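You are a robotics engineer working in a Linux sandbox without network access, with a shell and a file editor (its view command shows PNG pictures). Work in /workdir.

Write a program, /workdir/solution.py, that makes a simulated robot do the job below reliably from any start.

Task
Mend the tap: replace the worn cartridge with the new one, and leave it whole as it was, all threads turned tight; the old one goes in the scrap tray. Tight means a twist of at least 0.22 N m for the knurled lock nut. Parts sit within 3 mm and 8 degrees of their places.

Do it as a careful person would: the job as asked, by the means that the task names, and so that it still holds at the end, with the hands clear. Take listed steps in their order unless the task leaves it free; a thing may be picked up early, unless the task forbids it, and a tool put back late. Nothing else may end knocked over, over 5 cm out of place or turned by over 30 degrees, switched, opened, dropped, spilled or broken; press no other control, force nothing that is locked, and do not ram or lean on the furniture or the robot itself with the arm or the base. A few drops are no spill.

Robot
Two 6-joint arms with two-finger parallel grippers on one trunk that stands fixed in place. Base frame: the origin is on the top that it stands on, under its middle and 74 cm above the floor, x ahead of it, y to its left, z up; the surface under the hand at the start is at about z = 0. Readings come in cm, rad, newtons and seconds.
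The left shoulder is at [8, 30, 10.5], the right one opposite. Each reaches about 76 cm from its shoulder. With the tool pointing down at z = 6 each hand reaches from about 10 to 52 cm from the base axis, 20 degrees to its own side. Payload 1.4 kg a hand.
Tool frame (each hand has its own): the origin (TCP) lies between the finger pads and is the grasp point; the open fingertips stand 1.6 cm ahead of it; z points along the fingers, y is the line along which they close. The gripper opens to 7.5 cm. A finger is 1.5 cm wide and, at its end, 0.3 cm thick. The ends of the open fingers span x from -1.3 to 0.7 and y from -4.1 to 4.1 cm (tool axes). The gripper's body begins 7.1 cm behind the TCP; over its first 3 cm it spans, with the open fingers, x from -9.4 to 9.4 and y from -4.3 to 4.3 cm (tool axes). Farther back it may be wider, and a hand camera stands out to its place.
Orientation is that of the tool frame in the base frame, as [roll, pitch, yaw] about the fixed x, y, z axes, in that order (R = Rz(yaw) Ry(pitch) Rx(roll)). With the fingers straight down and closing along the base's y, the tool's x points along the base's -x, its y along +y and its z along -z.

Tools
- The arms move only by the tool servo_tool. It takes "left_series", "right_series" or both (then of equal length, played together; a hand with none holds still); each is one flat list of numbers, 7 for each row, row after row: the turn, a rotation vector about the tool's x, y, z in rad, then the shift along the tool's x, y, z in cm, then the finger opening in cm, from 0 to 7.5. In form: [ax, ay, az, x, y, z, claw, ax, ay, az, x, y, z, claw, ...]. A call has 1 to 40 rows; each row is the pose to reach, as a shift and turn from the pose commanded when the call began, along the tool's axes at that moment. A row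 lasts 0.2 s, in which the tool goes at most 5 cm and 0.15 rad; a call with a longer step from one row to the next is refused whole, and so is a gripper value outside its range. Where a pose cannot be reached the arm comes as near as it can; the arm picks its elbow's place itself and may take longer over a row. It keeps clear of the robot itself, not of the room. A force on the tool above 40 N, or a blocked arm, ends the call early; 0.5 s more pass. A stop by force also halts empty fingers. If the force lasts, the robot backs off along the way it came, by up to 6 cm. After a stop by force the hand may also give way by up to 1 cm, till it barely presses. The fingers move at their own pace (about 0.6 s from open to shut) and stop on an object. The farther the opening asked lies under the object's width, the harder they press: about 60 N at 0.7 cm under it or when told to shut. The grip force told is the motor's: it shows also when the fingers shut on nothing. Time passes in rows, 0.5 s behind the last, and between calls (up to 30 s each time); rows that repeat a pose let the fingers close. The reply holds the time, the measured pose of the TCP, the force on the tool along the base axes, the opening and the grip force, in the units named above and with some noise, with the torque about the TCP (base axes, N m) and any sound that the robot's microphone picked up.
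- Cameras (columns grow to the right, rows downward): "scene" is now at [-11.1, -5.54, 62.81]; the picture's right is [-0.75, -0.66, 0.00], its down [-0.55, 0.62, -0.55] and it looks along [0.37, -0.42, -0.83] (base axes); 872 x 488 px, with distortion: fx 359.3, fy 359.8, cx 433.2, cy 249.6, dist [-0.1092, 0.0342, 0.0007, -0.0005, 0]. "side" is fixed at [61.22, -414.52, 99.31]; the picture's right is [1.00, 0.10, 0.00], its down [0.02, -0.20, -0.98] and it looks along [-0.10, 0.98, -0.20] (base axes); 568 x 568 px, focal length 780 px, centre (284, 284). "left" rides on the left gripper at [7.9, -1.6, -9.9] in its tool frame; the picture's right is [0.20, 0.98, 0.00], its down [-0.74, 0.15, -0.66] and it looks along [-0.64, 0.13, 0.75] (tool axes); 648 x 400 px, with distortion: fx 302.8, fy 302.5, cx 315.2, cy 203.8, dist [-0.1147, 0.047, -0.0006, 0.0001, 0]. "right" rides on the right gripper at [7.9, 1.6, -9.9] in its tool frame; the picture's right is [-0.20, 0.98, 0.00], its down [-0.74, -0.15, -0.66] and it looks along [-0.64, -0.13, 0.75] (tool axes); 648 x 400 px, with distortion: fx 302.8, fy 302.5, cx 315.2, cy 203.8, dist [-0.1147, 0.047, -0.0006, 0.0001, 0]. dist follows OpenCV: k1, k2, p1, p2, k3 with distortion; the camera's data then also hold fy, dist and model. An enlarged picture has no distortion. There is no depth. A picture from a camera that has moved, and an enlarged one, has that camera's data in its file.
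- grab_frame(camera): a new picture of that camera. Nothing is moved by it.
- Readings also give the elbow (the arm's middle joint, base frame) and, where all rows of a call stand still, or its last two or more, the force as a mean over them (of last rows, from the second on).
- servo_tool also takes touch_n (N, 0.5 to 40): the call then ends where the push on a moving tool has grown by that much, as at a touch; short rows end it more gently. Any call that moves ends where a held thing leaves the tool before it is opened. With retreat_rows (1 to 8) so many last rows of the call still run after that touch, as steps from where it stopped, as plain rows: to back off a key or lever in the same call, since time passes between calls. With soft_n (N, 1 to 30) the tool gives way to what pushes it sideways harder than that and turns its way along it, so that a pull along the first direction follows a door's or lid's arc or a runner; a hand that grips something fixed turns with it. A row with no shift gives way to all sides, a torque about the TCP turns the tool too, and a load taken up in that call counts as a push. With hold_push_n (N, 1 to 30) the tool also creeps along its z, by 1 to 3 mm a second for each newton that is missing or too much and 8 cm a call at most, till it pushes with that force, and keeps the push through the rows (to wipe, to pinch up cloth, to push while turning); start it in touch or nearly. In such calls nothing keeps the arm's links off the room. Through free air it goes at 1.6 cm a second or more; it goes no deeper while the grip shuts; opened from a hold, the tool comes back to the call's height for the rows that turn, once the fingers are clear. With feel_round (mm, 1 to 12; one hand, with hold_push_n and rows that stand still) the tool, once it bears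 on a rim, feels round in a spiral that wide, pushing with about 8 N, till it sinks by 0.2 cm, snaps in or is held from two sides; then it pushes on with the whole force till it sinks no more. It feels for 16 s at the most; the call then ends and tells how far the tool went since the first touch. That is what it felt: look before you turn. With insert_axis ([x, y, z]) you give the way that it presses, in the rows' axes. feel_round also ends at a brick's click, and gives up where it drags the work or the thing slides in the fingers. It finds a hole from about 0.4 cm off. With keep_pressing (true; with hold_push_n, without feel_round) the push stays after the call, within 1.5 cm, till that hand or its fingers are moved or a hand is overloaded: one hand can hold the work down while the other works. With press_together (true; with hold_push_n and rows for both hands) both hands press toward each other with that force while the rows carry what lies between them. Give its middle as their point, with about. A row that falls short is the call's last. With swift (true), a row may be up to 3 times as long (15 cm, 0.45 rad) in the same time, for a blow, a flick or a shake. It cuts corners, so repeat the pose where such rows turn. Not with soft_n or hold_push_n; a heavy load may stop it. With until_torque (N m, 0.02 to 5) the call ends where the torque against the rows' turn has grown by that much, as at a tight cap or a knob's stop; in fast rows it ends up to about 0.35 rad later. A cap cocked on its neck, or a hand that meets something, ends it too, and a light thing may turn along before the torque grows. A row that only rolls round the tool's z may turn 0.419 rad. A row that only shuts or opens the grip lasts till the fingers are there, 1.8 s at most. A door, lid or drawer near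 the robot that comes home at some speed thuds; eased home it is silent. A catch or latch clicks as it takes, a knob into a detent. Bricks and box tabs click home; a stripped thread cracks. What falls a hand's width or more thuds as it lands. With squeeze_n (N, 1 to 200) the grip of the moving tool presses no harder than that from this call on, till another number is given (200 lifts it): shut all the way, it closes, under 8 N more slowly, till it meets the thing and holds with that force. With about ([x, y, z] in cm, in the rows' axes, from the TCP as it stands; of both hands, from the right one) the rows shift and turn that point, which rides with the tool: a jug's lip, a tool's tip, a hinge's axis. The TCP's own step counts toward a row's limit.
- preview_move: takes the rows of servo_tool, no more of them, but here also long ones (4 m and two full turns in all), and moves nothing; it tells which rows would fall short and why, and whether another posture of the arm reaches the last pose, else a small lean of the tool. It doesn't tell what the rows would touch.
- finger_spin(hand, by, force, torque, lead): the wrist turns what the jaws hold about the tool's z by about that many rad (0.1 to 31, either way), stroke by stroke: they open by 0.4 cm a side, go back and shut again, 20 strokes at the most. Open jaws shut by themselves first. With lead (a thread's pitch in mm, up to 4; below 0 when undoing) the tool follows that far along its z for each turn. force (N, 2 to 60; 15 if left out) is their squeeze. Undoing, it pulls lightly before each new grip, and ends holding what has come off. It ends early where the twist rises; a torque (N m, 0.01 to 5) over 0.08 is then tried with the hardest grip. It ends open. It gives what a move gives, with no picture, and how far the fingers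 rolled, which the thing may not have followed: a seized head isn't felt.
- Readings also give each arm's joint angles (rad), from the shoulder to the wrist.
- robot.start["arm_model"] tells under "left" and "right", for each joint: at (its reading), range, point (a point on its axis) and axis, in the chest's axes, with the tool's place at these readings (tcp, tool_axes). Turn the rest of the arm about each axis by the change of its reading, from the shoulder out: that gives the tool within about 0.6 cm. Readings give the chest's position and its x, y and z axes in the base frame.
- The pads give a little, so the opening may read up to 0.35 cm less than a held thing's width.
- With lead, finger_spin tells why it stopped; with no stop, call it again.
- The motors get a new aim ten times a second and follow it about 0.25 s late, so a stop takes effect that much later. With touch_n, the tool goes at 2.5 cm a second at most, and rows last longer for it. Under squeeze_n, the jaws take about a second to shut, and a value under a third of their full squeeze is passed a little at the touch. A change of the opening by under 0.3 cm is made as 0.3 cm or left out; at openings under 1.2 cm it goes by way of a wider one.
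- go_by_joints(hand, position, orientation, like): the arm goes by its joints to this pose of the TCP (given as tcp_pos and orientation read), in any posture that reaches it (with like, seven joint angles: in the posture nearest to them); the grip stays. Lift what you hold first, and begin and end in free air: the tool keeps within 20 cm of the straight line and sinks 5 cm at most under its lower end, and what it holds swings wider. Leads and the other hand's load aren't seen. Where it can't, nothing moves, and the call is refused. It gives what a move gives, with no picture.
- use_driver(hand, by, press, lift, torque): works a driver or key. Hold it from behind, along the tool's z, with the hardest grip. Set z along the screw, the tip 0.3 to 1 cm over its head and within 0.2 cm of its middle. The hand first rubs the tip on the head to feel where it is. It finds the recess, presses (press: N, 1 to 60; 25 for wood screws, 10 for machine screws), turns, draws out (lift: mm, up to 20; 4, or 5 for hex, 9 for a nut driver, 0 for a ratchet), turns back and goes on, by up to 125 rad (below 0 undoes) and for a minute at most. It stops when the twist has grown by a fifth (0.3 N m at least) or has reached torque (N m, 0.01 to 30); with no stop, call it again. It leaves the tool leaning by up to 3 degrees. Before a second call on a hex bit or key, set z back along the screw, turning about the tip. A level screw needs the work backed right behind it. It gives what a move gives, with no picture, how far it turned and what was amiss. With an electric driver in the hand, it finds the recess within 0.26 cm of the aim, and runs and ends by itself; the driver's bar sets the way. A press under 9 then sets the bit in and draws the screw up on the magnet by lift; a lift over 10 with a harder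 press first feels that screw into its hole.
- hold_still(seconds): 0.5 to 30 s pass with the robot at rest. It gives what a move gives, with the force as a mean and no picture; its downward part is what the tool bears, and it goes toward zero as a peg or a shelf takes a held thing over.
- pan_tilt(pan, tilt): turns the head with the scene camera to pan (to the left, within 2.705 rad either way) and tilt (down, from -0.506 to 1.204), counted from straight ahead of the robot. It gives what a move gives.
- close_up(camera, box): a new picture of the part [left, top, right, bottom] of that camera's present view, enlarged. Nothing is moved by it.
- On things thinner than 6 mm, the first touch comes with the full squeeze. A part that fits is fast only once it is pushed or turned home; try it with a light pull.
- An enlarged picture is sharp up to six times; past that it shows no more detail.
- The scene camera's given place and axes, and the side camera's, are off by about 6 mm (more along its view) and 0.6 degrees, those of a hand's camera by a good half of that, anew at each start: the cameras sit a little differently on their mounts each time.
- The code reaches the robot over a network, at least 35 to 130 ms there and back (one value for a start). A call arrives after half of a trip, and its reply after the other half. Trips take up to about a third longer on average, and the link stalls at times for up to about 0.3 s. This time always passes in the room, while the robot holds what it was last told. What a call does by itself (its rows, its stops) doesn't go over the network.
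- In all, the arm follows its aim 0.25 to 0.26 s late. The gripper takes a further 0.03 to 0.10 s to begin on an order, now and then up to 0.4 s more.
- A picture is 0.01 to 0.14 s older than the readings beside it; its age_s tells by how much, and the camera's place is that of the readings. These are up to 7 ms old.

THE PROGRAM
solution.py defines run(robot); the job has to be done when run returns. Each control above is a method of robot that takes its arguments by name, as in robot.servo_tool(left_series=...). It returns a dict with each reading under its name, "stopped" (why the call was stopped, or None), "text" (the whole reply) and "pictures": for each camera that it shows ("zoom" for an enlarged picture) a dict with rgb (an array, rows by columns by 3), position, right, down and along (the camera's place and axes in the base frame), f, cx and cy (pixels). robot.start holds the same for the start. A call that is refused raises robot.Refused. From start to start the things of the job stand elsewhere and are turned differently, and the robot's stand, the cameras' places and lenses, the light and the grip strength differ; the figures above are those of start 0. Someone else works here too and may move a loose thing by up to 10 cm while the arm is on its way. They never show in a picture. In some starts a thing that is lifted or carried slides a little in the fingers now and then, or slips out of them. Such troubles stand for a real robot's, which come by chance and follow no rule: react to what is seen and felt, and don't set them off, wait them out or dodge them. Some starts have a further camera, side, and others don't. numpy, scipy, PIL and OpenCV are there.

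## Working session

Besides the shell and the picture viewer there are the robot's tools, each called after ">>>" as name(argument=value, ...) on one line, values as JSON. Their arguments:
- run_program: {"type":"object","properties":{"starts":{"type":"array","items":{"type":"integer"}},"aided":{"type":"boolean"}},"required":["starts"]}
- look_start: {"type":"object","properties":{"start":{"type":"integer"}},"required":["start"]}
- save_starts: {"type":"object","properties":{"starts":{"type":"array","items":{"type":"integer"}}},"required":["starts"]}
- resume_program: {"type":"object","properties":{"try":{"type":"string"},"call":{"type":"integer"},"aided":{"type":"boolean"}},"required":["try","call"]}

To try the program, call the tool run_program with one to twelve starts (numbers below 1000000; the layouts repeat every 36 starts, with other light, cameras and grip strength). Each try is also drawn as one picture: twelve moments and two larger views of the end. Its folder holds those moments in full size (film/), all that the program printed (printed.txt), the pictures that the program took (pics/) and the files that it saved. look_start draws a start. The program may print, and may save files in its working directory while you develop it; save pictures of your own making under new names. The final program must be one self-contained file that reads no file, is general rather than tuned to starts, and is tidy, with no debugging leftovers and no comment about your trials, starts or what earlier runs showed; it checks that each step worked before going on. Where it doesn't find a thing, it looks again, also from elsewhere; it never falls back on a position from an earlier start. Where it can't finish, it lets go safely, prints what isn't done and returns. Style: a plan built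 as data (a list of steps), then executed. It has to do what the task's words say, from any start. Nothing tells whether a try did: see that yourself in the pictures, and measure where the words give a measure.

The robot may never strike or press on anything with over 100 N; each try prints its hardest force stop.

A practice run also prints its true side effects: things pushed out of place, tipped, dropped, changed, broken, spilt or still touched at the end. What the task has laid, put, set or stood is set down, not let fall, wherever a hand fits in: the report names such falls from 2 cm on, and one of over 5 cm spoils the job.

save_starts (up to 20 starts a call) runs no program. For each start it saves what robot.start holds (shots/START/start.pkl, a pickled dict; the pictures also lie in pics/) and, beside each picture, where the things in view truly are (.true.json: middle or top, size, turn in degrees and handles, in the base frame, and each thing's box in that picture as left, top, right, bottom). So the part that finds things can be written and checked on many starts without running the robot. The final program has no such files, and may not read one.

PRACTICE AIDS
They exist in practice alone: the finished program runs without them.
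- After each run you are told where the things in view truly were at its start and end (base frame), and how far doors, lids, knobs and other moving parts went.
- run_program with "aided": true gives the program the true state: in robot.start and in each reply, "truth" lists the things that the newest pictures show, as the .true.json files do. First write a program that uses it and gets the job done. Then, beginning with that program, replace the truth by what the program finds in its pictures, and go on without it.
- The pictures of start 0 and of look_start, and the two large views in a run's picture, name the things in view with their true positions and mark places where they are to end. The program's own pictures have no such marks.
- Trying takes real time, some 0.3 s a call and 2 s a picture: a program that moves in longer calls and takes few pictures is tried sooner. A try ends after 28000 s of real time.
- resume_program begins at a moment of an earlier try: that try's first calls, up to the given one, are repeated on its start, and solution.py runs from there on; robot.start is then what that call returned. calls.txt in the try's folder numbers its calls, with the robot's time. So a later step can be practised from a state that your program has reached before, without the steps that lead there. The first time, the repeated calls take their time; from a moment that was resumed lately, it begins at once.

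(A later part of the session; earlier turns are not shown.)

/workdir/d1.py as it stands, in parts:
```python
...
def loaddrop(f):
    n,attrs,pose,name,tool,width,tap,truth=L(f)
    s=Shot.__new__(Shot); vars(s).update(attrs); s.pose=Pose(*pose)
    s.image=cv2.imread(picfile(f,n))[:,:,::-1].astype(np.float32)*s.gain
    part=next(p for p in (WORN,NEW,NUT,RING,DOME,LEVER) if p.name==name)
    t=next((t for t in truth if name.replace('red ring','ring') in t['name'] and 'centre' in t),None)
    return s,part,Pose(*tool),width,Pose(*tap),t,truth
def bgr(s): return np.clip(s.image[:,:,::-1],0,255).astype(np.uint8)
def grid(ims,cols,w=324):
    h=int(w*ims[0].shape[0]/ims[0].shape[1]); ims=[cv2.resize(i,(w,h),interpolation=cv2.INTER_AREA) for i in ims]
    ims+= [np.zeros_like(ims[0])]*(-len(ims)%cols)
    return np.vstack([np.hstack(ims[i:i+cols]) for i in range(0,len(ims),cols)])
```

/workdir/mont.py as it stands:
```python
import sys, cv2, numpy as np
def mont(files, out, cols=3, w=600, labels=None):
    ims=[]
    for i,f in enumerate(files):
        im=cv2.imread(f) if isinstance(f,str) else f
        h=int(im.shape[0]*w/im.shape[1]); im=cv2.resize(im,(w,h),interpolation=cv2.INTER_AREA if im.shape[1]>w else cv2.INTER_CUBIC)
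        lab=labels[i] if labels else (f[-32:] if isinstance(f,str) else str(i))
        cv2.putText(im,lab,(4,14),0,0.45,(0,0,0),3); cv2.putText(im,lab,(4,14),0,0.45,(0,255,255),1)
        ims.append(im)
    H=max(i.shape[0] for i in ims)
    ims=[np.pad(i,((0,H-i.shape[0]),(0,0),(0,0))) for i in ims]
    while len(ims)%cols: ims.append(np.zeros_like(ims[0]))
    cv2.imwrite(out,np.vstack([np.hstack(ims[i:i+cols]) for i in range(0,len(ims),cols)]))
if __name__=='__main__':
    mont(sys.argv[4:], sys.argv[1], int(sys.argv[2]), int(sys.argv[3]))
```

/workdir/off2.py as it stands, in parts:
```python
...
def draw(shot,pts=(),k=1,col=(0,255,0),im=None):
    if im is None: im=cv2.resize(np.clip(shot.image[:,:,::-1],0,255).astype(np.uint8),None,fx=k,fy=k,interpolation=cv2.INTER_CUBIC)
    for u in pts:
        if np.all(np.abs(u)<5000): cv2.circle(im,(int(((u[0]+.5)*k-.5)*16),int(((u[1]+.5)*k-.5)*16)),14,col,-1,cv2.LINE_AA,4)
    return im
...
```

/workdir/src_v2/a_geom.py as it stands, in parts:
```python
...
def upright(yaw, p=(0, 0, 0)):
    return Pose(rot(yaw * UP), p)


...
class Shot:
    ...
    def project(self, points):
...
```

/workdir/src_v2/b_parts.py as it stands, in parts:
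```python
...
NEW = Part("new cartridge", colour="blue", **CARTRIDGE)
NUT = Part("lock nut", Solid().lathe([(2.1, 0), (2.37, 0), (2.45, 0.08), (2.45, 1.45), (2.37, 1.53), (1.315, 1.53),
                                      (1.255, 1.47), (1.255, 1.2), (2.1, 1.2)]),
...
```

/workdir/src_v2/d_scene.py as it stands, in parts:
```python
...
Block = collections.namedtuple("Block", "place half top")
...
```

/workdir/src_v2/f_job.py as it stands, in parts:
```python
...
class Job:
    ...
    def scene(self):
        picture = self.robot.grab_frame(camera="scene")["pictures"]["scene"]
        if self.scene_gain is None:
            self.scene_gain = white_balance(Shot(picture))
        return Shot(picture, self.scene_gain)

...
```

```bash
cd /workdir; cat dev.py devrun.py; echo ------; cat s1.py; echo -----; cat off2.py d1.py; echo ----
```

```text
# ================================================================ DEV ONLY
import pickle, time
np.set_printoptions(precision=2, suppress=True, linewidth=220)
LOGF = open("log.txt", "w")
def log(*a): print(*a, file=LOGF, flush=True)
class Spy:
    def __init__(s, robot): s.r = robot; s.start = robot.start; s.Refused = robot.Refused; s.n = 0; s.last = robot.start; s.truth = robot.start.get("truth", []); s.t = 0; s.places = {}
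    def __getattr__(s, name):
        def call(**kw):
            r = getattr(s.r, name)(**kw); s.n += 1
            if "truth" in r:
                s.truth = r["truth"]
                for t in s.truth:
                    if "centre" in t:
                        old = s.places.get(t["name"]); s.places[t["name"]] = t["centre"]; held = JOB[0] and JOB[0].held
                        if old is not None and np.linalg.norm(np.subtract(old, t["centre"])) > 0.5 and not (held and held.name.split()[-1] in t["name"]):
                            log(f"   MOVED#{s.n}", t["name"], old, "->", t["centre"], t["yaw"], t.get("tilt"))
            if "right_tcp_pos" in r: s.last = r; s.t = r["time"]
            if name == "servo_tool":
                h = "left" if "left_series" in kw else "right"; H = HANDS.get(h)
                ex = {k: v for k, v in r.items() if not k.startswith(("left_", "right_", "chest", "head ", "time", "text", "pictures", "stopped", "truth")) and "joints allow" not in k and "stops so far" not in k}
                if H: keep = H.heard; H.take_readings(r); H.heard = keep
                T = REF[0].inv() @ H.tool
                log(f"{s.n} t{r['time']:.0f} n{len(kw[h+'_series'])//7}", T.p, f"yaw{T.yaw:.2f}", "tilt", np.degrees(T.R[:2, 2]).round(1), "F", np.round(r[h + "_wrist_force"], 1), "Tz", r[h + "_ft_torque"][2], "w", r[h + "_gripper_width"], r[h + "_finger_force"],
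                    {k: v for k, v in kw.items() if "series" not in k} or "", (r["stopped"] or "").replace("stopped in ", "").replace("(right hand)", "").replace("the force on the tool changed by as much as was asked", "TOUCH")[:170], str(ex)[:200] if ex else "")
            return r
        return call
HANDS = {}; REF = [Pose()]
def tru(robot, name):
    return next((t for t in robot.truth if name in t["name"] and "centre" in t), None)
import traceback, io, base64
_fit_part = fit_part
def fit_part(shot, part, guess, axes, spreads, screens, reach=0.6):
    t = time.process_time(); fit = _fit_part(shot, part, guess, axes, spreads, screens, reach); n = SPY[0].n
    H = JOB[0].hand or JOB[0].hands[1]
    d = guess.twist_to(fit.pose); loc = H.tool.inv() @ fit.pose; w = REF[0].inv() @ fit.pose
    log(f"   fit#{n} {part.name} sup {fit.support:.2f} tap", w.p, f"yaw {np.degrees(w.yaw):.1f} tilt {np.degrees(w.tilt):.1f} | tool", loc.p, np.degrees(loc.R[:2, 2]).round(1), f"moved {np.linalg.norm(d[3:]):.2f} cpu {time.process_time() - t:.1f}")
    im = np.clip(255 * (shot.image[:, :, ::-1] / 255) ** .8, 0, 255).astype(np.uint8)
    for u in shot.project(fit.pose @ seen_outline(shot, part.solid, fit.pose, screens)[0]): cv2.circle(im, (int(u[0] * 16), int(u[1] * 16)), 18, (0, 255, 0), -1, cv2.LINE_AA, 4)
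    cv2.imwrite(f"fit_{n:03d}.jpg", im)
    pickle.dump((n, {k: v for k, v in vars(shot).items() if k not in ("image", "pose")}, (shot.pose.R, shot.pose.p), part.name, (guess.R, guess.p), axes, spreads, (H.tool.R, H.tool.p), H.width, (REF[0].R, REF[0].p), len(screens), reach), open(f"fit_{n:03d}.pkl", "wb"))
    return fit
_sight = Hand.sight_tap
def sight_tap(self, tap, reach=1.0):
    REF[0] = tap; before = self.tool; s = _sight(self, tap, reach); d = before.twist_to(self.tool)
    log(f"   see#{SPY[0].n}", s is not None, np.degrees(d[:3]), d[3:], *(("dq", np.degrees(self.offsets), self.foot, self.mount.p) if len(self.views) < 4 else ()))
    return s
Hand.sight_tap = sight_tap
SPY = [None]; JOB = [None]
NAMED = {k: v for k, v in globals().items() if (isinstance(v, type) and v.__module__ == __name__) or isinstance(v, Part)}
NAMED.update(Fit=Fit, Block=Block)
class Saver(pickle.Pickler):
    def persistent_id(s, o): return "robot" if isinstance(o, Spy) else next((k for k, v in NAMED.items() if v is o), None)
class Loader(pickle.Unpickler):
    def persistent_load(s, k): return SPY[0] if k == "robot" else NAMED[k]
def run(robot):
    robot = SPY[0] = Spy(robot); t0 = time.time(); first = 0
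    if RESUME:
        first, robot.n, job = Loader(io.BytesIO(base64.b64decode(RESUME))).load(); REF[0] = job.tap
        for h in job.hands:
            if "right_tcp_pos" in robot.start: h.take_readings(robot.start)
        if "time" in robot.start: robot.t = robot.start["time"]
    else: job = Job(robot)
    JOB[0] = job; HANDS.update({h.side: h for h in job.hands})
    try:
        if 'experiment' in globals(): return experiment(job)
        for i, (what, action, *args) in list(enumerate(PLAN))[first:]:
            Saver(open(f"state_{i:02d}_{robot.n}.pkl", "wb")).dump((i, robot.n, job))
            for attempt in range(4):
                log("==", i, what, attempt, f"call {robot.n} real {time.time() - t0:.0f}")
                try: action(job, *args); break
                except Trouble as e: log("!! TROUBLE", e); print("trouble:", what, e)
            else: print("GAVE UP", what); return
            for t in robot.truth:
                if "centre" in t and args and args[0].name.split()[-1] in t["name"] and "carton" not in t["name"]: log("   TRUTH", t["name"], t["centre"], t["yaw"], t.get("tilt"), t.get("foot_top_z"))
            if i >= LAST: return
    except Exception:
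        log(traceback.format_exc()); print(traceback.format_exc()[-700:])
------
exec(open('d1.py').read())
import functools, time
from numpy.lib.stride_tricks import sliding_window_view
def spread_directions(count):
    k = np.arange(count) + 0.5
    z, around = 1 - 2 * k / count, np.pi * (1 + 5 ** 0.5) * k
    return np.c_[np.sqrt(1 - z * z)[:, None] * np.c_[np.cos(around), np.sin(around)], z]
EYES = spread_directions(200)
def body(part): return CARTRIDGE_BODY if part.keyed and 0 else part.solid
def middle(part):
    P = part.solid.edges[:, :3]; return (P.min(0) + P.max(0)) / 2
@functools.cache
def sketches(part):
    rows = []
    for eye in EYES:
        points, tangents = part.solid.outline(middle(part) + 20 * eye)
        kept = np.unique(np.round(points / 0.3), axis=0, return_index=True)[1]
        kept = np.random.default_rng(0).permutation(kept)
        kept = np.resize(kept, 56)
        rows.append(np.c_[points[kept] - middle(part), tangents[kept]])
    return np.array(rows)
@functools.cache
def attitudes(part):
    if part is LEVER:
        rests = unit(np.array([(0, 0, 1), (-0.09, 0, -1), (-0.13, 1, 0), (-0.13, -1, 0)]))
        tips = [np.eye(3)] + [rot(0.25 * rot(a * UP)[0]) for a in np.arange(6) * np.pi / 3]
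        return np.array([rot(yaw * UP) @ tip @ turn_between(up, UP) for up in rests for tip in tips for yaw in np.radians(np.arange(0, 360, 5))])
    count = {RING: 200, NUT: 300, DOME: 300}.get(part, 500)
    axes = np.vstack([UP, (1e-3,0,-1), spread_directions(count), [rot(a * UP)[0] for a in np.radians(np.arange(0, 360, 9))]])
    if part is RING: axes = axes[axes[:, 2] >= 0]
    return np.array([turn_between(UP, axis) for axis in unit(axes)])
def edge_maps(shot, gate, width):
    field = edge_field(shot, 0.5) * gate[..., None]
    a = np.arange(8) * np.pi / 4
    maps = np.maximum(field @ np.float32([np.cos(a), np.sin(a)]), 0) ** 2
    k = cv2.getStructuringElement(cv2.MORPH_ELLIPSE, (2 * width + 1,) * 2)
    maps = np.dstack([cv2.GaussianBlur(cv2.dilate(np.ascontiguousarray(maps[..., i]), k), (0, 0), 0.6 * width) for i in range(8)])
    return maps - 0.6 * maps.mean(axis=2, keepdims=True)
def gate_of(shot, part, screens):
    im = shot.image
    if part is RING: m = coloured(im, 'red')
    elif part is NUT: m = coloured(im, 'brass')
    elif part is WORN: m = coloured(im, 'wood') | ((im[..., 0] > im[..., 2] + 8) & ~coloured(im, 'red'))
    elif part is NEW: m = coloured(im, 'blue') | (im.min(axis=2) > 130)
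    else: m = ~(coloured(im, 'red') | coloured(im, 'blue') | coloured(im, 'brass'))
    return cv2.dilate(m.astype(np.float32), np.ones((7, 7)))
STEP = 0.22; W = 15
def search(shot, part, places, screens):
    """places: points under the part (its lowest point's height)."""
    Rs = attitudes(part); sk = sketches(part); mid = middle(part)
    hull = part.solid.edges[::3, :3] - mid
    lift = -(Rs[:, 2] @ hull.T).min(axis=1)
    maps = edge_maps(shot, gate_of(shot, part, screens), 2)
    found = []
    for place in places:
        centres = place + lift[:, None] * UP
        if not shot.within(shot.project(centres.mean(0)), 0): continue
        pitch = STEP * shot.scale_at(centres.mean(0))
        eye = np.einsum('oij,oi->oj', Rs, unit(shot.pose.p - centres))
        rows = sk[np.argmax(eye @ EYES.T, axis=1)]
        P = rows[..., :3] @ Rs.transpose(0, 2, 1) + centres[:, None]; T = rows[..., 3:] @ Rs.transpose(0, 2, 1)
        px, nm = shot.normals(P, T)
        low = px.min(axis=(0, 1)); cell = np.round((px - low) / pitch).astype(int)
        nx, ny = np.minimum(cell.max(axis=(0, 1)) + W, 400); cell = np.minimum(cell, [nx - W, ny - W])
        g = low + pitch * (np.stack(np.meshgrid(np.arange(nx), np.arange(ny)), -1) - W // 2)
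        gf = g.astype(np.float32)
        patch = np.concatenate([cv2.remap(np.ascontiguousarray(maps[..., i:i+4]), gf[..., 0], gf[..., 1], cv2.INTER_LINEAR).transpose(2, 0, 1) for i in (0, 4)])
        if (patch.max(0) > 0.3).sum() < 25: continue
        b = np.round(np.arctan2(nm[..., 1], nm[..., 0]) * 8 / np.pi).astype(int) % 8
        win = sliding_window_view(patch, (W, W), axis=(1, 2))
        sc = sum(win[b[:, n], cell[:, n, 1], cell[:, n, 0]] for n in range(px.shape[1])) / px.shape[1]
        best = sc.reshape(len(Rs), -1).max(1)
        for o in np.argsort(-best)[:3]:
            iy, ix = np.unravel_index(sc[o].argmax(), (W, W))
            c = shot.at_height(shot.project(centres[o]) + pitch * (np.array([ix, iy]) - W // 2), centres[o, 2])[0]
            found.append((best[o], Pose(Rs[o], c - Rs[o] @ mid)))
    return sorted(found, key=lambda f: -f[0])
def tap_blocks(tap): return [Block(tap, (4.6, 12.4), 1.0), Block(tap, (2.0, 9.2), 3.8), Block(tap, (2.8, 2.8), 9.2), Block(tap @ upright(0, (-4, 0, 0)), (3.0, 1.3), 4.5)]
def places_near(around, reach, blocks):
    g = np.arange(-reach, reach + .1, 2.5); P = np.array([around + (x, y, 0) for x in g for y in g if np.hypot(x, y) <= reach])
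    beside, above = gaps(P, blocks); top = np.where(beside < 2.5, -above, 0).max(0)
    return [p + z * UP for p, t in zip(P, top) for z in np.arange(0, t + .1, 1.8)]
def refine_any(shot, part, guess, screens):
    prior = guess, np.eye(3), [0.2] * 3 + [1, 1, 1]
    return refine(shot, part, guess, prior, screens, (0.3, 0.2, 0.12, 0.08, 0.06))
def truth_mid(t, tap, truth_tap): return np.array(t['centre']) + (tap.p - truth_tap)
def one(f):
    s, part, tool, w, tap, t, truth = loaddrop(f)
    if t is None: return None
    ttap = np.array([23.5, -10 if abs(tap.p[1] + 10) < 4 else -20, 0]); c = np.array(t['centre']) + tap.p - ttap
    if not s.within(s.project(c), 15): return None
    screens = [(tool, fingers_solid(w))]
    t0 = time.process_time(); found = search(s, part, places_near(tool.p * [1, 1, 0], 13, tap_blocks(tap)), screens); t1 = time.process_time()
    kept = []
    for sc, p in found:
        if all(np.linalg.norm(p @ middle(part) - q @ middle(part)) > 1.0 or np.linalg.norm(p.R[:, 2] - q.R[:, 2]) > 0.4 or (part is LEVER and np.linalg.norm(p.R[:, 0] - q.R[:, 0]) > .3) for _, q in kept): kept.append((sc, p))
        if len(kept) == 14: break
    fits = [refine_any(s, part, p, screens) for _, p in kept]
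    def good(p):
        tl = np.degrees(p.tilt); tt = t['tilt']
        if part is RING: tl, tt = min(tl, 180 - tl), min(tt, 180 - tt)
        return np.linalg.norm(p @ middle(part) - c) < 1.3 and abs(tl - tt) < 15
    ok = [good(x.pose) for x in fits]; order = np.argsort([-x.support for x in fits])
    rank = next((i for i, o in enumerate(order) if ok[o]), -1); raw = ok.index(True) if any(ok) else -1
    im = bgr(s)
    if fits: im = draw(s, s.project(fits[order[0]].pose @ seen_outline(s, part.solid, fits[order[0]].pose, screens)[0]))
    cv2.circle(im, tuple(s.project(c).astype(int)), 4, (0, 0, 255), -1); cv2.putText(im, f[14:-4].replace('/drop', ''), (5, 30), 0, 1, (0, 255, 255), 2)
    cv2.imwrite('view/s/' + f[14:-4].replace('/drop', '') + '.jpg', im)
    return f"{f[14:-4].replace('/drop',''):7} {part.name[:6]} tilt {t['tilt']:3} z {t['centre'][2]:4} d {np.linalg.norm((c - tool.p)[:2]):4.1f} raw {raw:2} rank {rank:2} sup ok {max([x.support for x, o in zip(fits, ok) if o], default=0):.2f} bad {max([x.support for x, o in zip(fits, ok) if not o], default=0):.2f} t {t1 - t0:.1f} {time.process_time() - t1:.1f}"
if __name__ == '__main__':
    import multiprocessing as mp; os.makedirs('view/s', exist_ok=True); cv2.setNumThreads(1)
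    with mp.Pool(os.cpu_count()) as pool: res = [r for r in pool.map(one, sorted(glob.glob('runs/021_*/drop_*.pkl')), 4) if r]
    bad = [r for r in res if 'rank  0' not in r]; print(len(res), 'bad', len(bad)); print('\n'.join(sorted(bad, key=lambda r: r[8:]))); open('view/s/all.txt', 'w').write('\n'.join(sorted(res, key=lambda r: r[8:])))
-----
import sys, pickle, glob, json, os
import numpy as np, cv2
np.set_printoptions(precision=3,suppress=True,linewidth=200)
for _f in sorted(glob.glob('/workdir/src/*.py')): exec(compile(open(_f).read(),_f,'exec'))
from mont import mont
def L(p): return pickle.load(open(p,'rb'))
def loadpic(path):
    j=json.load(open(path.replace('.png','.json'))); p={k:(np.array(v) if isinstance(v,list) else v) for k,v in j.items()}
    p['rgb']=cv2.imread(path)[:,:,::-1].copy(); return p
def draw(shot,pts=(),k=1,col=(0,255,0),im=None):
    if im is None: im=cv2.resize(np.clip(shot.image[:,:,::-1],0,255).astype(np.uint8),None,fx=k,fy=k,interpolation=cv2.INTER_CUBIC)
    for u in pts:
        if np.all(np.abs(u)<5000): cv2.circle(im,(int(((u[0]+.5)*k-.5)*16),int(((u[1]+.5)*k-.5)*16)),14,col,-1,cv2.LINE_AA,4)
    return im
COL=[(200,0,0),(0,140,0),(0,0,220),(0,160,220),(180,0,180),(160,160,0),(0,0,0),(120,120,255)]
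def plot(series,title='',ylim=None,w=480,h=300,line=False):
    im=np.full((h,w,3),255,np.uint8); X=np.concatenate([s[0] for s in series]);Y=np.concatenate([s[1] for s in series])
    x0,x1=X.min(),X.max()+1e-9; y0,y1=ylim or (Y.min(),Y.max()+1e-9)
    f=lambda x,y:(int(40+(x-x0)/(x1-x0)*(w-50)),int(h-20-(y-y0)/(y1-y0)*(h-40)))
    for y in np.linspace(y0,y1,5): cv2.line(im,f(x0,y),f(x1,y),(210,210,210)); cv2.putText(im,f'{y:.3g}',(0,f(x0,y)[1]+4),0,.4,(0,0,0))
    for x in np.linspace(x0,x1,5): cv2.line(im,f(x,y0),f(x,y1),(210,210,210)); cv2.putText(im,f'{x:.3g}',(f(x,y0)[0]-14,h-4),0,.4,(0,0,0))
    for i,s in enumerate(series):
        c=COL[(s[2] if len(s)>2 else i)%8]; P=[f(x,np.clip(y,y0,y1)) for x,y in zip(s[0],s[1])]
        for p in P: cv2.circle(im,p,2,c,-1)
        if line: cv2.polylines(im,[np.array(P)],False,c)
    cv2.putText(im,title,(w//2,14),0,.5,(0,0,0)); return im
def picfile(f,n):
    d=os.path.dirname(f); calls=[l.split() for l in open(d+'/calls.txt')]
    k=[int(c[0]) for c in calls if c[3] in('grab_frame','close_up')].index(n)
    return [p for p in sorted(glob.glob(d+'/pics/*.png')) if '/000_' not in p][k]
def loadfit(f):
    n,attrs,pose,name,guess,axes,spreads,tool,width,tap,ns,reach=L(f)
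    s=Shot.__new__(Shot); vars(s).update(attrs); s.pose=Pose(*pose)
    if isinstance(n,int): s.image=cv2.imread(picfile(f,n))[:,:,::-1].astype(np.float32)*s.gain
    else: s.image=n.astype(np.float32)
    part=next(p for p in (WORN,NEW,NUT,RING,DOME,LEVER) if p.name==name)
    return s,part,Pose(*guess),axes,spreads,[(Pose(*tool),fingers_solid(width))],Pose(*tap),reach
exec(open('off2.py').read())
def picfile(f,n):
    d=os.path.dirname(f); calls=[l.split() for l in open(d+'/calls.txt')]
    k=[int(c[0]) for c in calls if c[3] in('grab_frame','close_up')].index(n)
    return [p for p in sorted(glob.glob(d+'/pics/*.png')) if '/000_' not in p][k]
def loaddrop(f):
    n,attrs,pose,name,tool,width,tap,truth=L(f)
    s=Shot.__new__(Shot); vars(s).update(attrs); s.pose=Pose(*pose)
    s.image=cv2.imread(picfile(f,n))[:,:,::-1].astype(np.float32)*s.gain
    part=next(p for p in (WORN,NEW,NUT,RING,DOME,LEVER) if p.name==name)
    t=next((t for t in truth if name.replace('red ring','ring') in t['name'] and 'centre' in t),None)
    return s,part,Pose(*tool),width,Pose(*tap),t,truth
def bgr(s): return np.clip(s.image[:,:,::-1],0,255).astype(np.uint8)
def grid(ims,cols,w=324):
    h=int(w*ims[0].shape[0]/ims[0].shape[1]); ims=[cv2.resize(i,(w,h),interpolation=cv2.INTER_AREA) for i in ims]
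    ims+= [np.zeros_like(ims[0])]*(-len(ims)%cols)
    return np.vstack([np.hstack(ims[i:i+cols]) for i in range(0,len(ims),cols)])
----
```

```bash
cd /workdir; cat > /tmp/v.py <<'E'
exec(open('d1.py').read())
ims=[]
for k in (2,13,18,19,7,10):
    f=sorted(glob.glob(f'shots/{k}/pics/*scene.png'))[0]; im=cv2.imread(f); cv2.putText(im,str(k),(8,34),0,1.2,(0,255,255),2); ims.append(im)
cv2.imwrite('view/a.jpg',grid(ims,2,760))
for k in range(20):
    f=sorted(glob.glob(f'shots/{k}/pics/*scene.true.json'))[0]; T=json.load(open(f)); T=T if isinstance(T,list) else T.get('things',T)
    print(k,'; '.join(f"{t['name'][:9]} {np.round(t['centre'][:2]).astype(int).tolist()}"+(f" y{t['yaw']}" if t['name'][:4] in('leaf','pict','repa') else '') for t in T if 'centre' in t and not any(w in t['name'] for w in ('lever','dome','ring','nut','worn'))))
print([ (t['name'],t.get('size')) for t in T])
E
python3 /tmp/v.py
```

```text
0 new cartr [33, -18]; scrap tra [28, -34]; shower he [50, 42]; cartridge [58, -41]; leaflet [53, 3] y-79.0; shower ho [52, -62]
1 new cartr [34, -19]; scrap tra [37, -32]; shower he [50, 42]; cartridge [58, -41]; leaflet [59, -3] y-88.0; shower ho [52, -62]
2 new cartr [35, -19]; shower he [50, 42]; cartridge [58, -41]; scrap tra [21, -41]; leaflet [57, -1] y-85.0; shower ho [52, -62]
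3 new cartr [30, -26]; scrap tra [35, -40]; shower he [50, 42]; cartridge [58, -41]; leaflet [58, -3] y-83.0; shower ho [52, -62]
4 new cartr [33, -21]; leaflet [52, -21] y-106.0; shower he [50, 32]; cartridge [58, -51]; scrap tra [17, -50]
5 new cartr [28, -39]; shower he [50, 32]; leaflet [57, -21] y-102.0; cartridge [58, -51]; scrap tra [14, -53]
6 new cartr [35, -16]; scrap tra [39, -39]; shower he [50, 42]; cartridge [58, -41]; leaflet [58, -4] y-78.0; shower ho [52, -62]
7 new cartr [33, -20]; shower he [50, 32]; leaflet [60, -12] y-93.0; scrap tra [19, -44]; cartridge [58, -51]
8 new cartr [35, -24]; shower he [50, 32]; leaflet [58, -7] y-101.0; cartridge [58, -51]; scrap tra [15, -53]
9 new cartr [34, -34]; shower he [50, 42]; scrap tra [23, -35]; cartridge [58, -41]; leaflet [53, -7] y-82.0; shower ho [52, -62]
10 new cartr [34, -20]; shower he [50, 42]; scrap tra [27, -38]; cartridge [58, -41]; leaflet [58, -3] y-101.0; shower ho [52, -62]
11 new cartr [39, -24]; shower he [50, 42]; scrap tra [31, -40]; cartridge [58, -41]; leaflet [55, -12] y-92.0; shower ho [52, -62]
12 new cartr [38, -9]; scrap tra [32, -37]; shower he [50, 42]; cartridge [58, -41]; leaflet [56, -12] y-81.0; shower ho [52, -62]
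13 new cartr [14, -1]; shower he [50, 42]; leaflet [54, -10] y-105.0; scrap tra [26, -33]; cartridge [58, -41]; shower ho [52, -62]
14 new cartr [32, -35]; shower he [50, 32]; leaflet [63, -21] y-91.0; cartridge [58, -51]; scrap tra [18, -47]
15 new cartr [13, -16]; scrap tra [41, -39]; shower he [50, 42]; cartridge [58, -41]; leaflet [53, -7] y-91.0; shower ho [52, -62]
16 new cartr [34, -17]; scrap tra [30, -37]; shower he [50, 42]; cartridge [58, -41]; leaflet [55, -4] y-94.0; shower ho [52, -62]
17 new cartr [34, -41]; shower he [50, 32]; leaflet [60, -13] y-94.0; cartridge [58, -51]; scrap tra [17, -47]
18 new cartr [29, 13]; cartridge [48, -21]; shower ho [42, -42]; leaflet [52, 9] y-89.0; scrap tra [15, -12]; shower he [40, 62]
19 new cartr [12, -14]; shower he [50, 42]; scrap tra [27, -43]; cartridge [58, -41]; leaflet [50, 2] y-101.0; shower ho [52, -62]
[('new cartridge', [4.1, 3.5, 7.6]), ('chrome dome cover', [5.6, 5.6, 3.3]), ('tap lever', [4.2, 11.4, 3.8]), ('scrap tray', [12.0, 10.0]), ('shower head carton', [14.0, 27.0, 8.0]), ('scrap tray', [13.0, 11.0, 2.8]), ('cartridge carton', [6.0, 5.0, 9.5]), ('leaflet', [42.0, 19.3, 26.5]), ('shower hose carton', [17.0, 20.0, 6.0])]
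```

View /workdir/view/a.jpg

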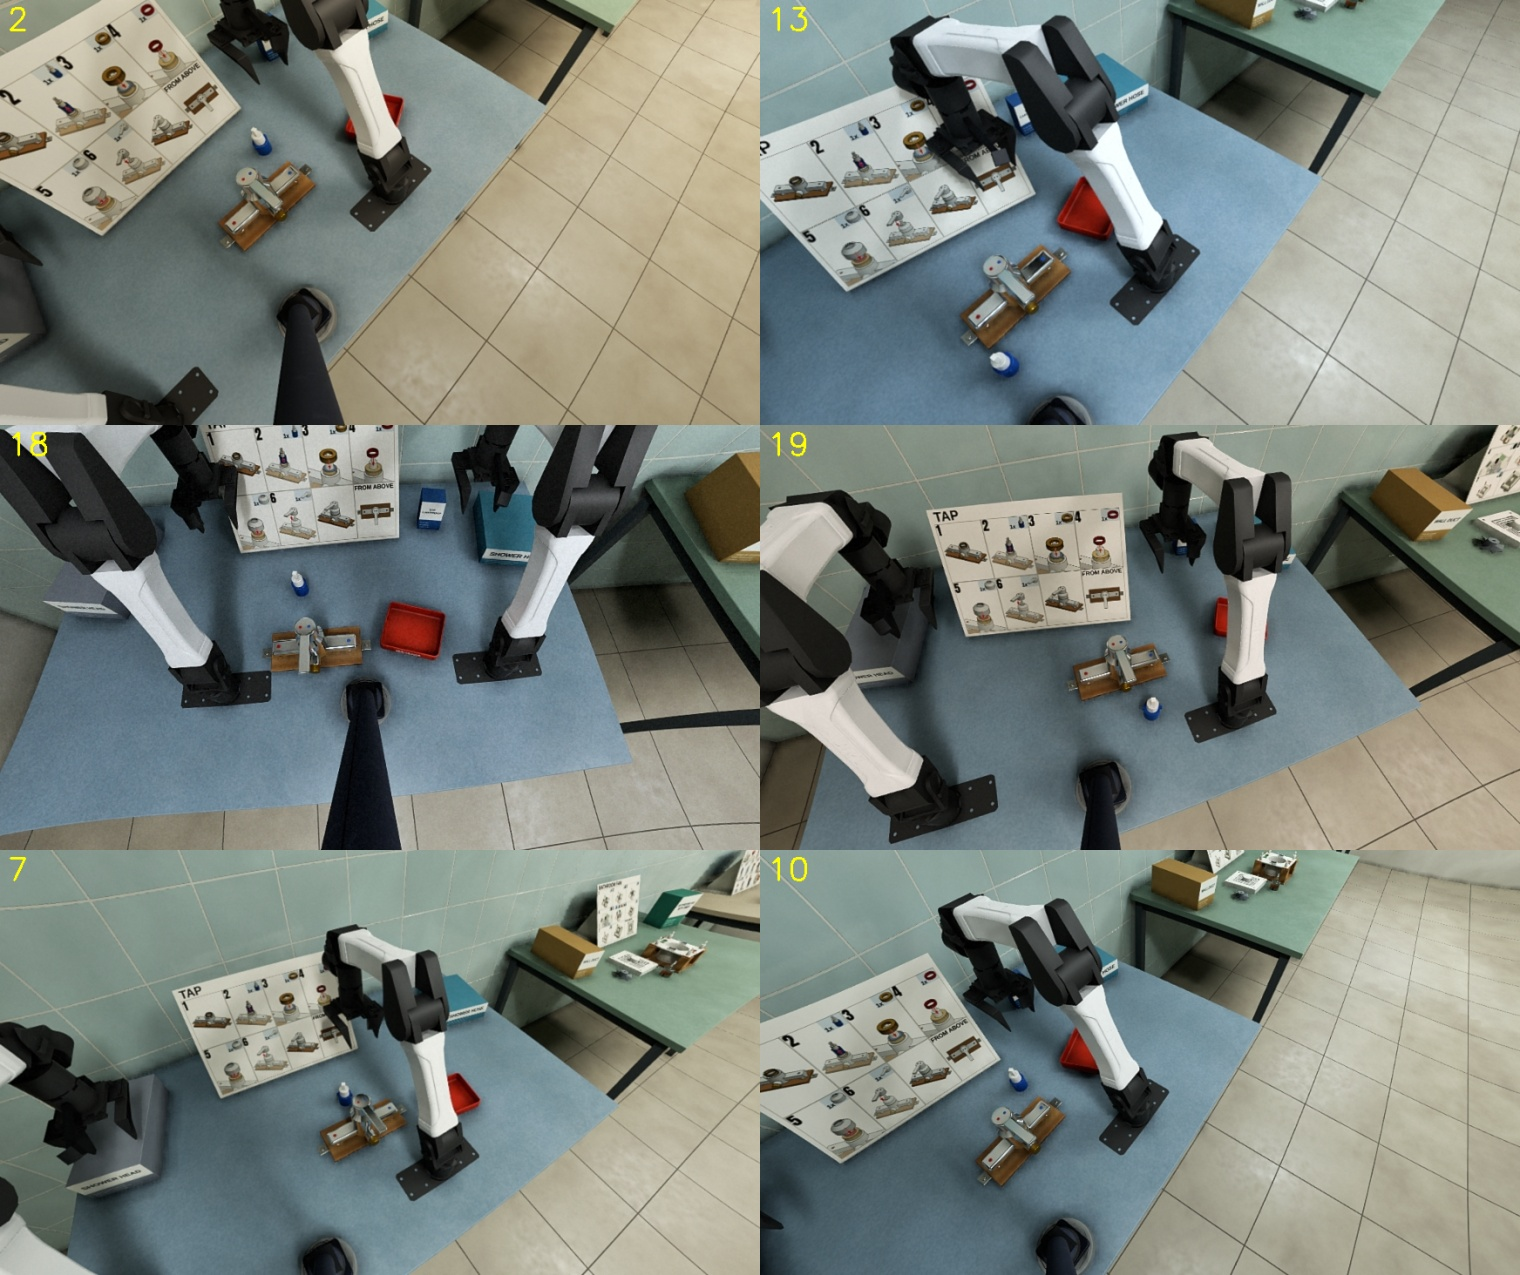

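```bash
cd /workdir; cat > /tmp/v.py <<'E'
exec(open('d1.py').read())
fs=sorted(glob.glob('runs/021_*/dropz_*.pkl')); print(len(fs))
ims=[]
for f in fs:
    s,part,tool,w,tap,t,truth=loaddrop(f)
    if t is None: continue
    if t['tilt']<3 and t['centre'][2]<{'red ring':.6,'lock nut':.9,'dome':1.8,'lever':2.1}.get(part.name,4): continue
    im=bgr(s); cv2.putText(im,f[14:-4].replace('/dropz','')+f" {t['tilt']} z{t['centre'][2]}",(5,40),0,1.3,(0,255,255),3); ims.append((part.name,im))
ims.sort(key=lambda x:x[0]); print(len(ims), collections.Counter(n for n,_ in ims))
ims=[i for _,i in ims]
cv2.imwrite('view/a.jpg',grid(ims[:48],8,245)); cv2.imwrite('view/b.jpg',grid(ims[48:],8,245))
E
python3 /tmp/v.py
```

```text
92
66 Counter({'lever': 18, 'dome': 14, 'red ring': 10, 'worn cartridge': 10, 'lock nut': 8, 'new cartridge': 6})
```

View /workdir/view/a.jpg

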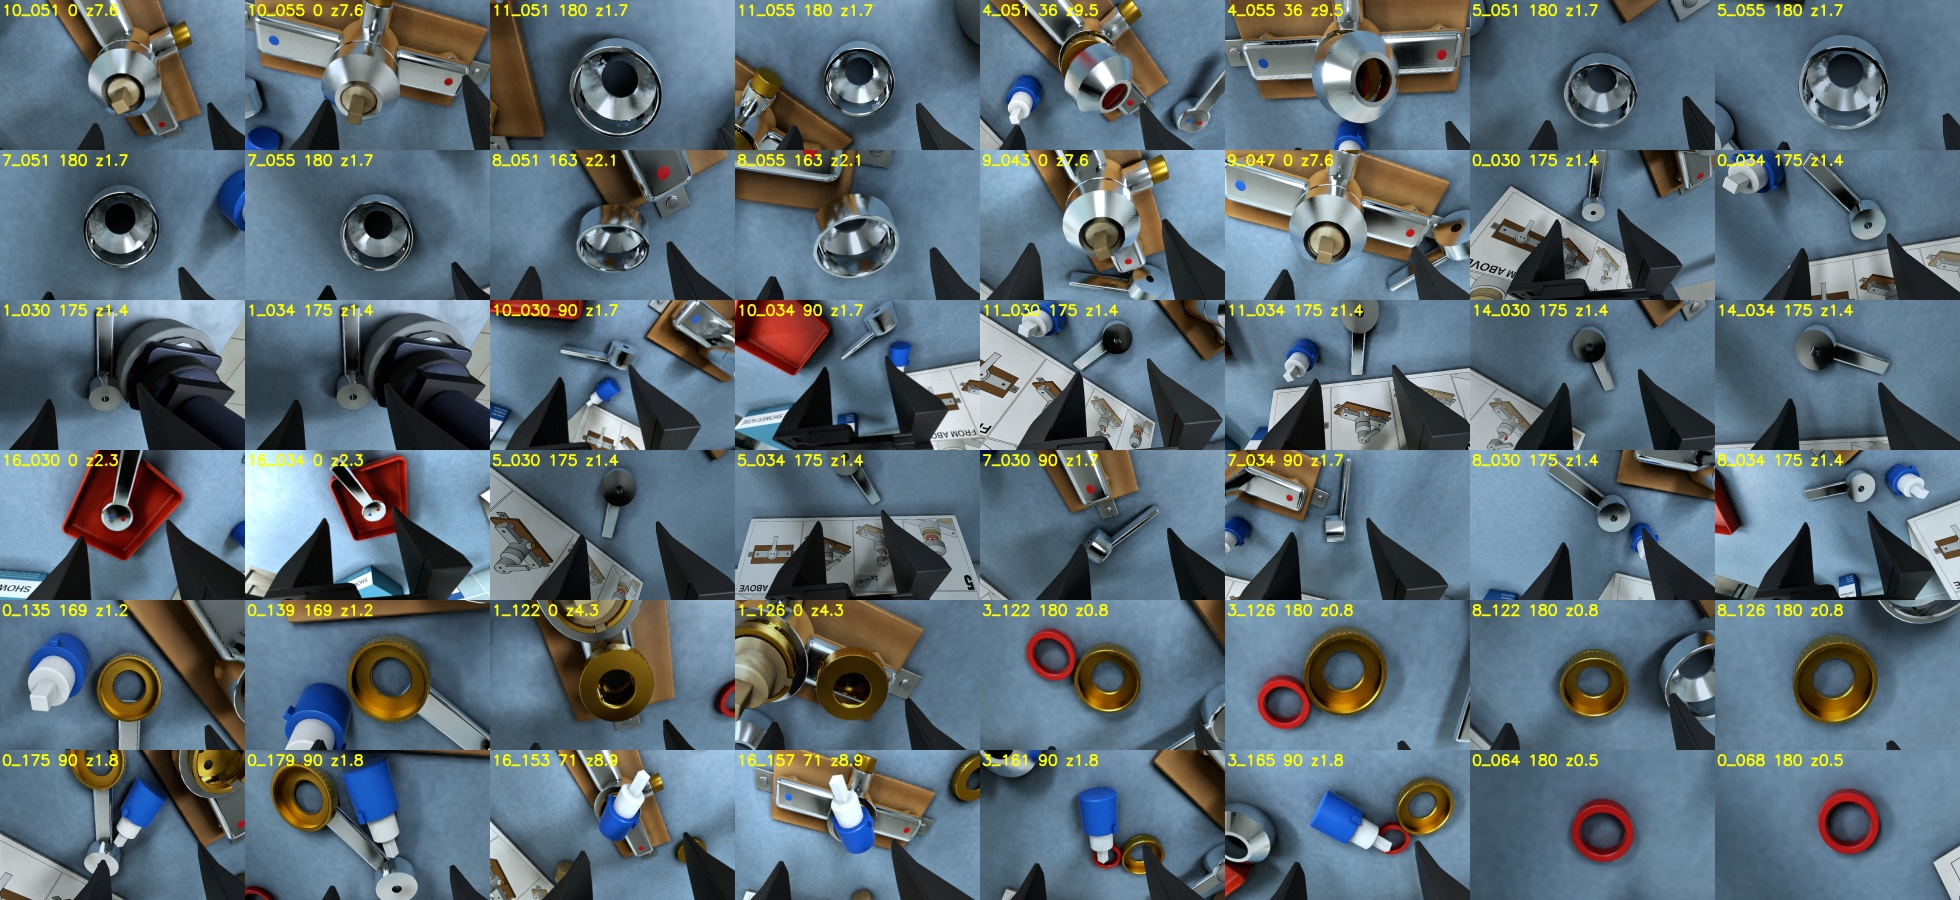

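```bash
cd /workdir; cat > /tmp/v.py <<'E'
exec(open('d1.py').read())
def box_pts(b):
    (a,c),z=b.half,b.top; t=np.linspace(-1,1,40)
    return b.place@np.vstack([np.c_[t*a,0*t+s*c,0*t+z] for s in(-1,1)]+[np.c_[0*t+s*a,t*c,0*t+z] for s in(-1,1)])
ims=[]
for f in ('runs/021_start0/dropz_034.pkl','runs/021_start7/dropz_034.pkl'):
    s,part,tool,w,tap,t,truth=loaddrop(f); im=bgr(s); ims.append(cv2.resize(im[:250,150:555],(810,500),interpolation=cv2.INTER_CUBIC))
for f in ('runs/021_start16/drop_157.pkl','runs/021_start1/drop_122.pkl','runs/021_start10/drop_055.pkl','runs/021_start3/drop_122.pkl'):
    f=sorted(glob.glob(os.path.dirname(f)+'/drop_*.pkl'),key=lambda g:abs(int(g[-7:-4])-int(f[-7:-4])))[0]
    s,part,tool,w,tap,t,truth=loaddrop(f)
    B=[Block(tap, (4.6, 12.4), 1.0), Block(tap, (2.0, 9.2), 3.8), Block(tap @ upright(0, (-4, 0, 0)), (3.0, 1.3), 4.5)]
    im=draw(s,s.project(np.vstack([box_pts(b) for b in B])),k=2); c=(s.project(tap@(0,0,3))*2).astype(int); x,y=np.clip(c-[405,250],0,[1296-810,300]); ims.append(im[y:y+500,x:x+810])
cv2.imwrite('view/a.jpg',grid(ims,2,810))
print([t for t in truth if 'tap' in t['name'] and 'lever' not in t['name']])
E
python3 /tmp/v.py
```

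```text
[]
```

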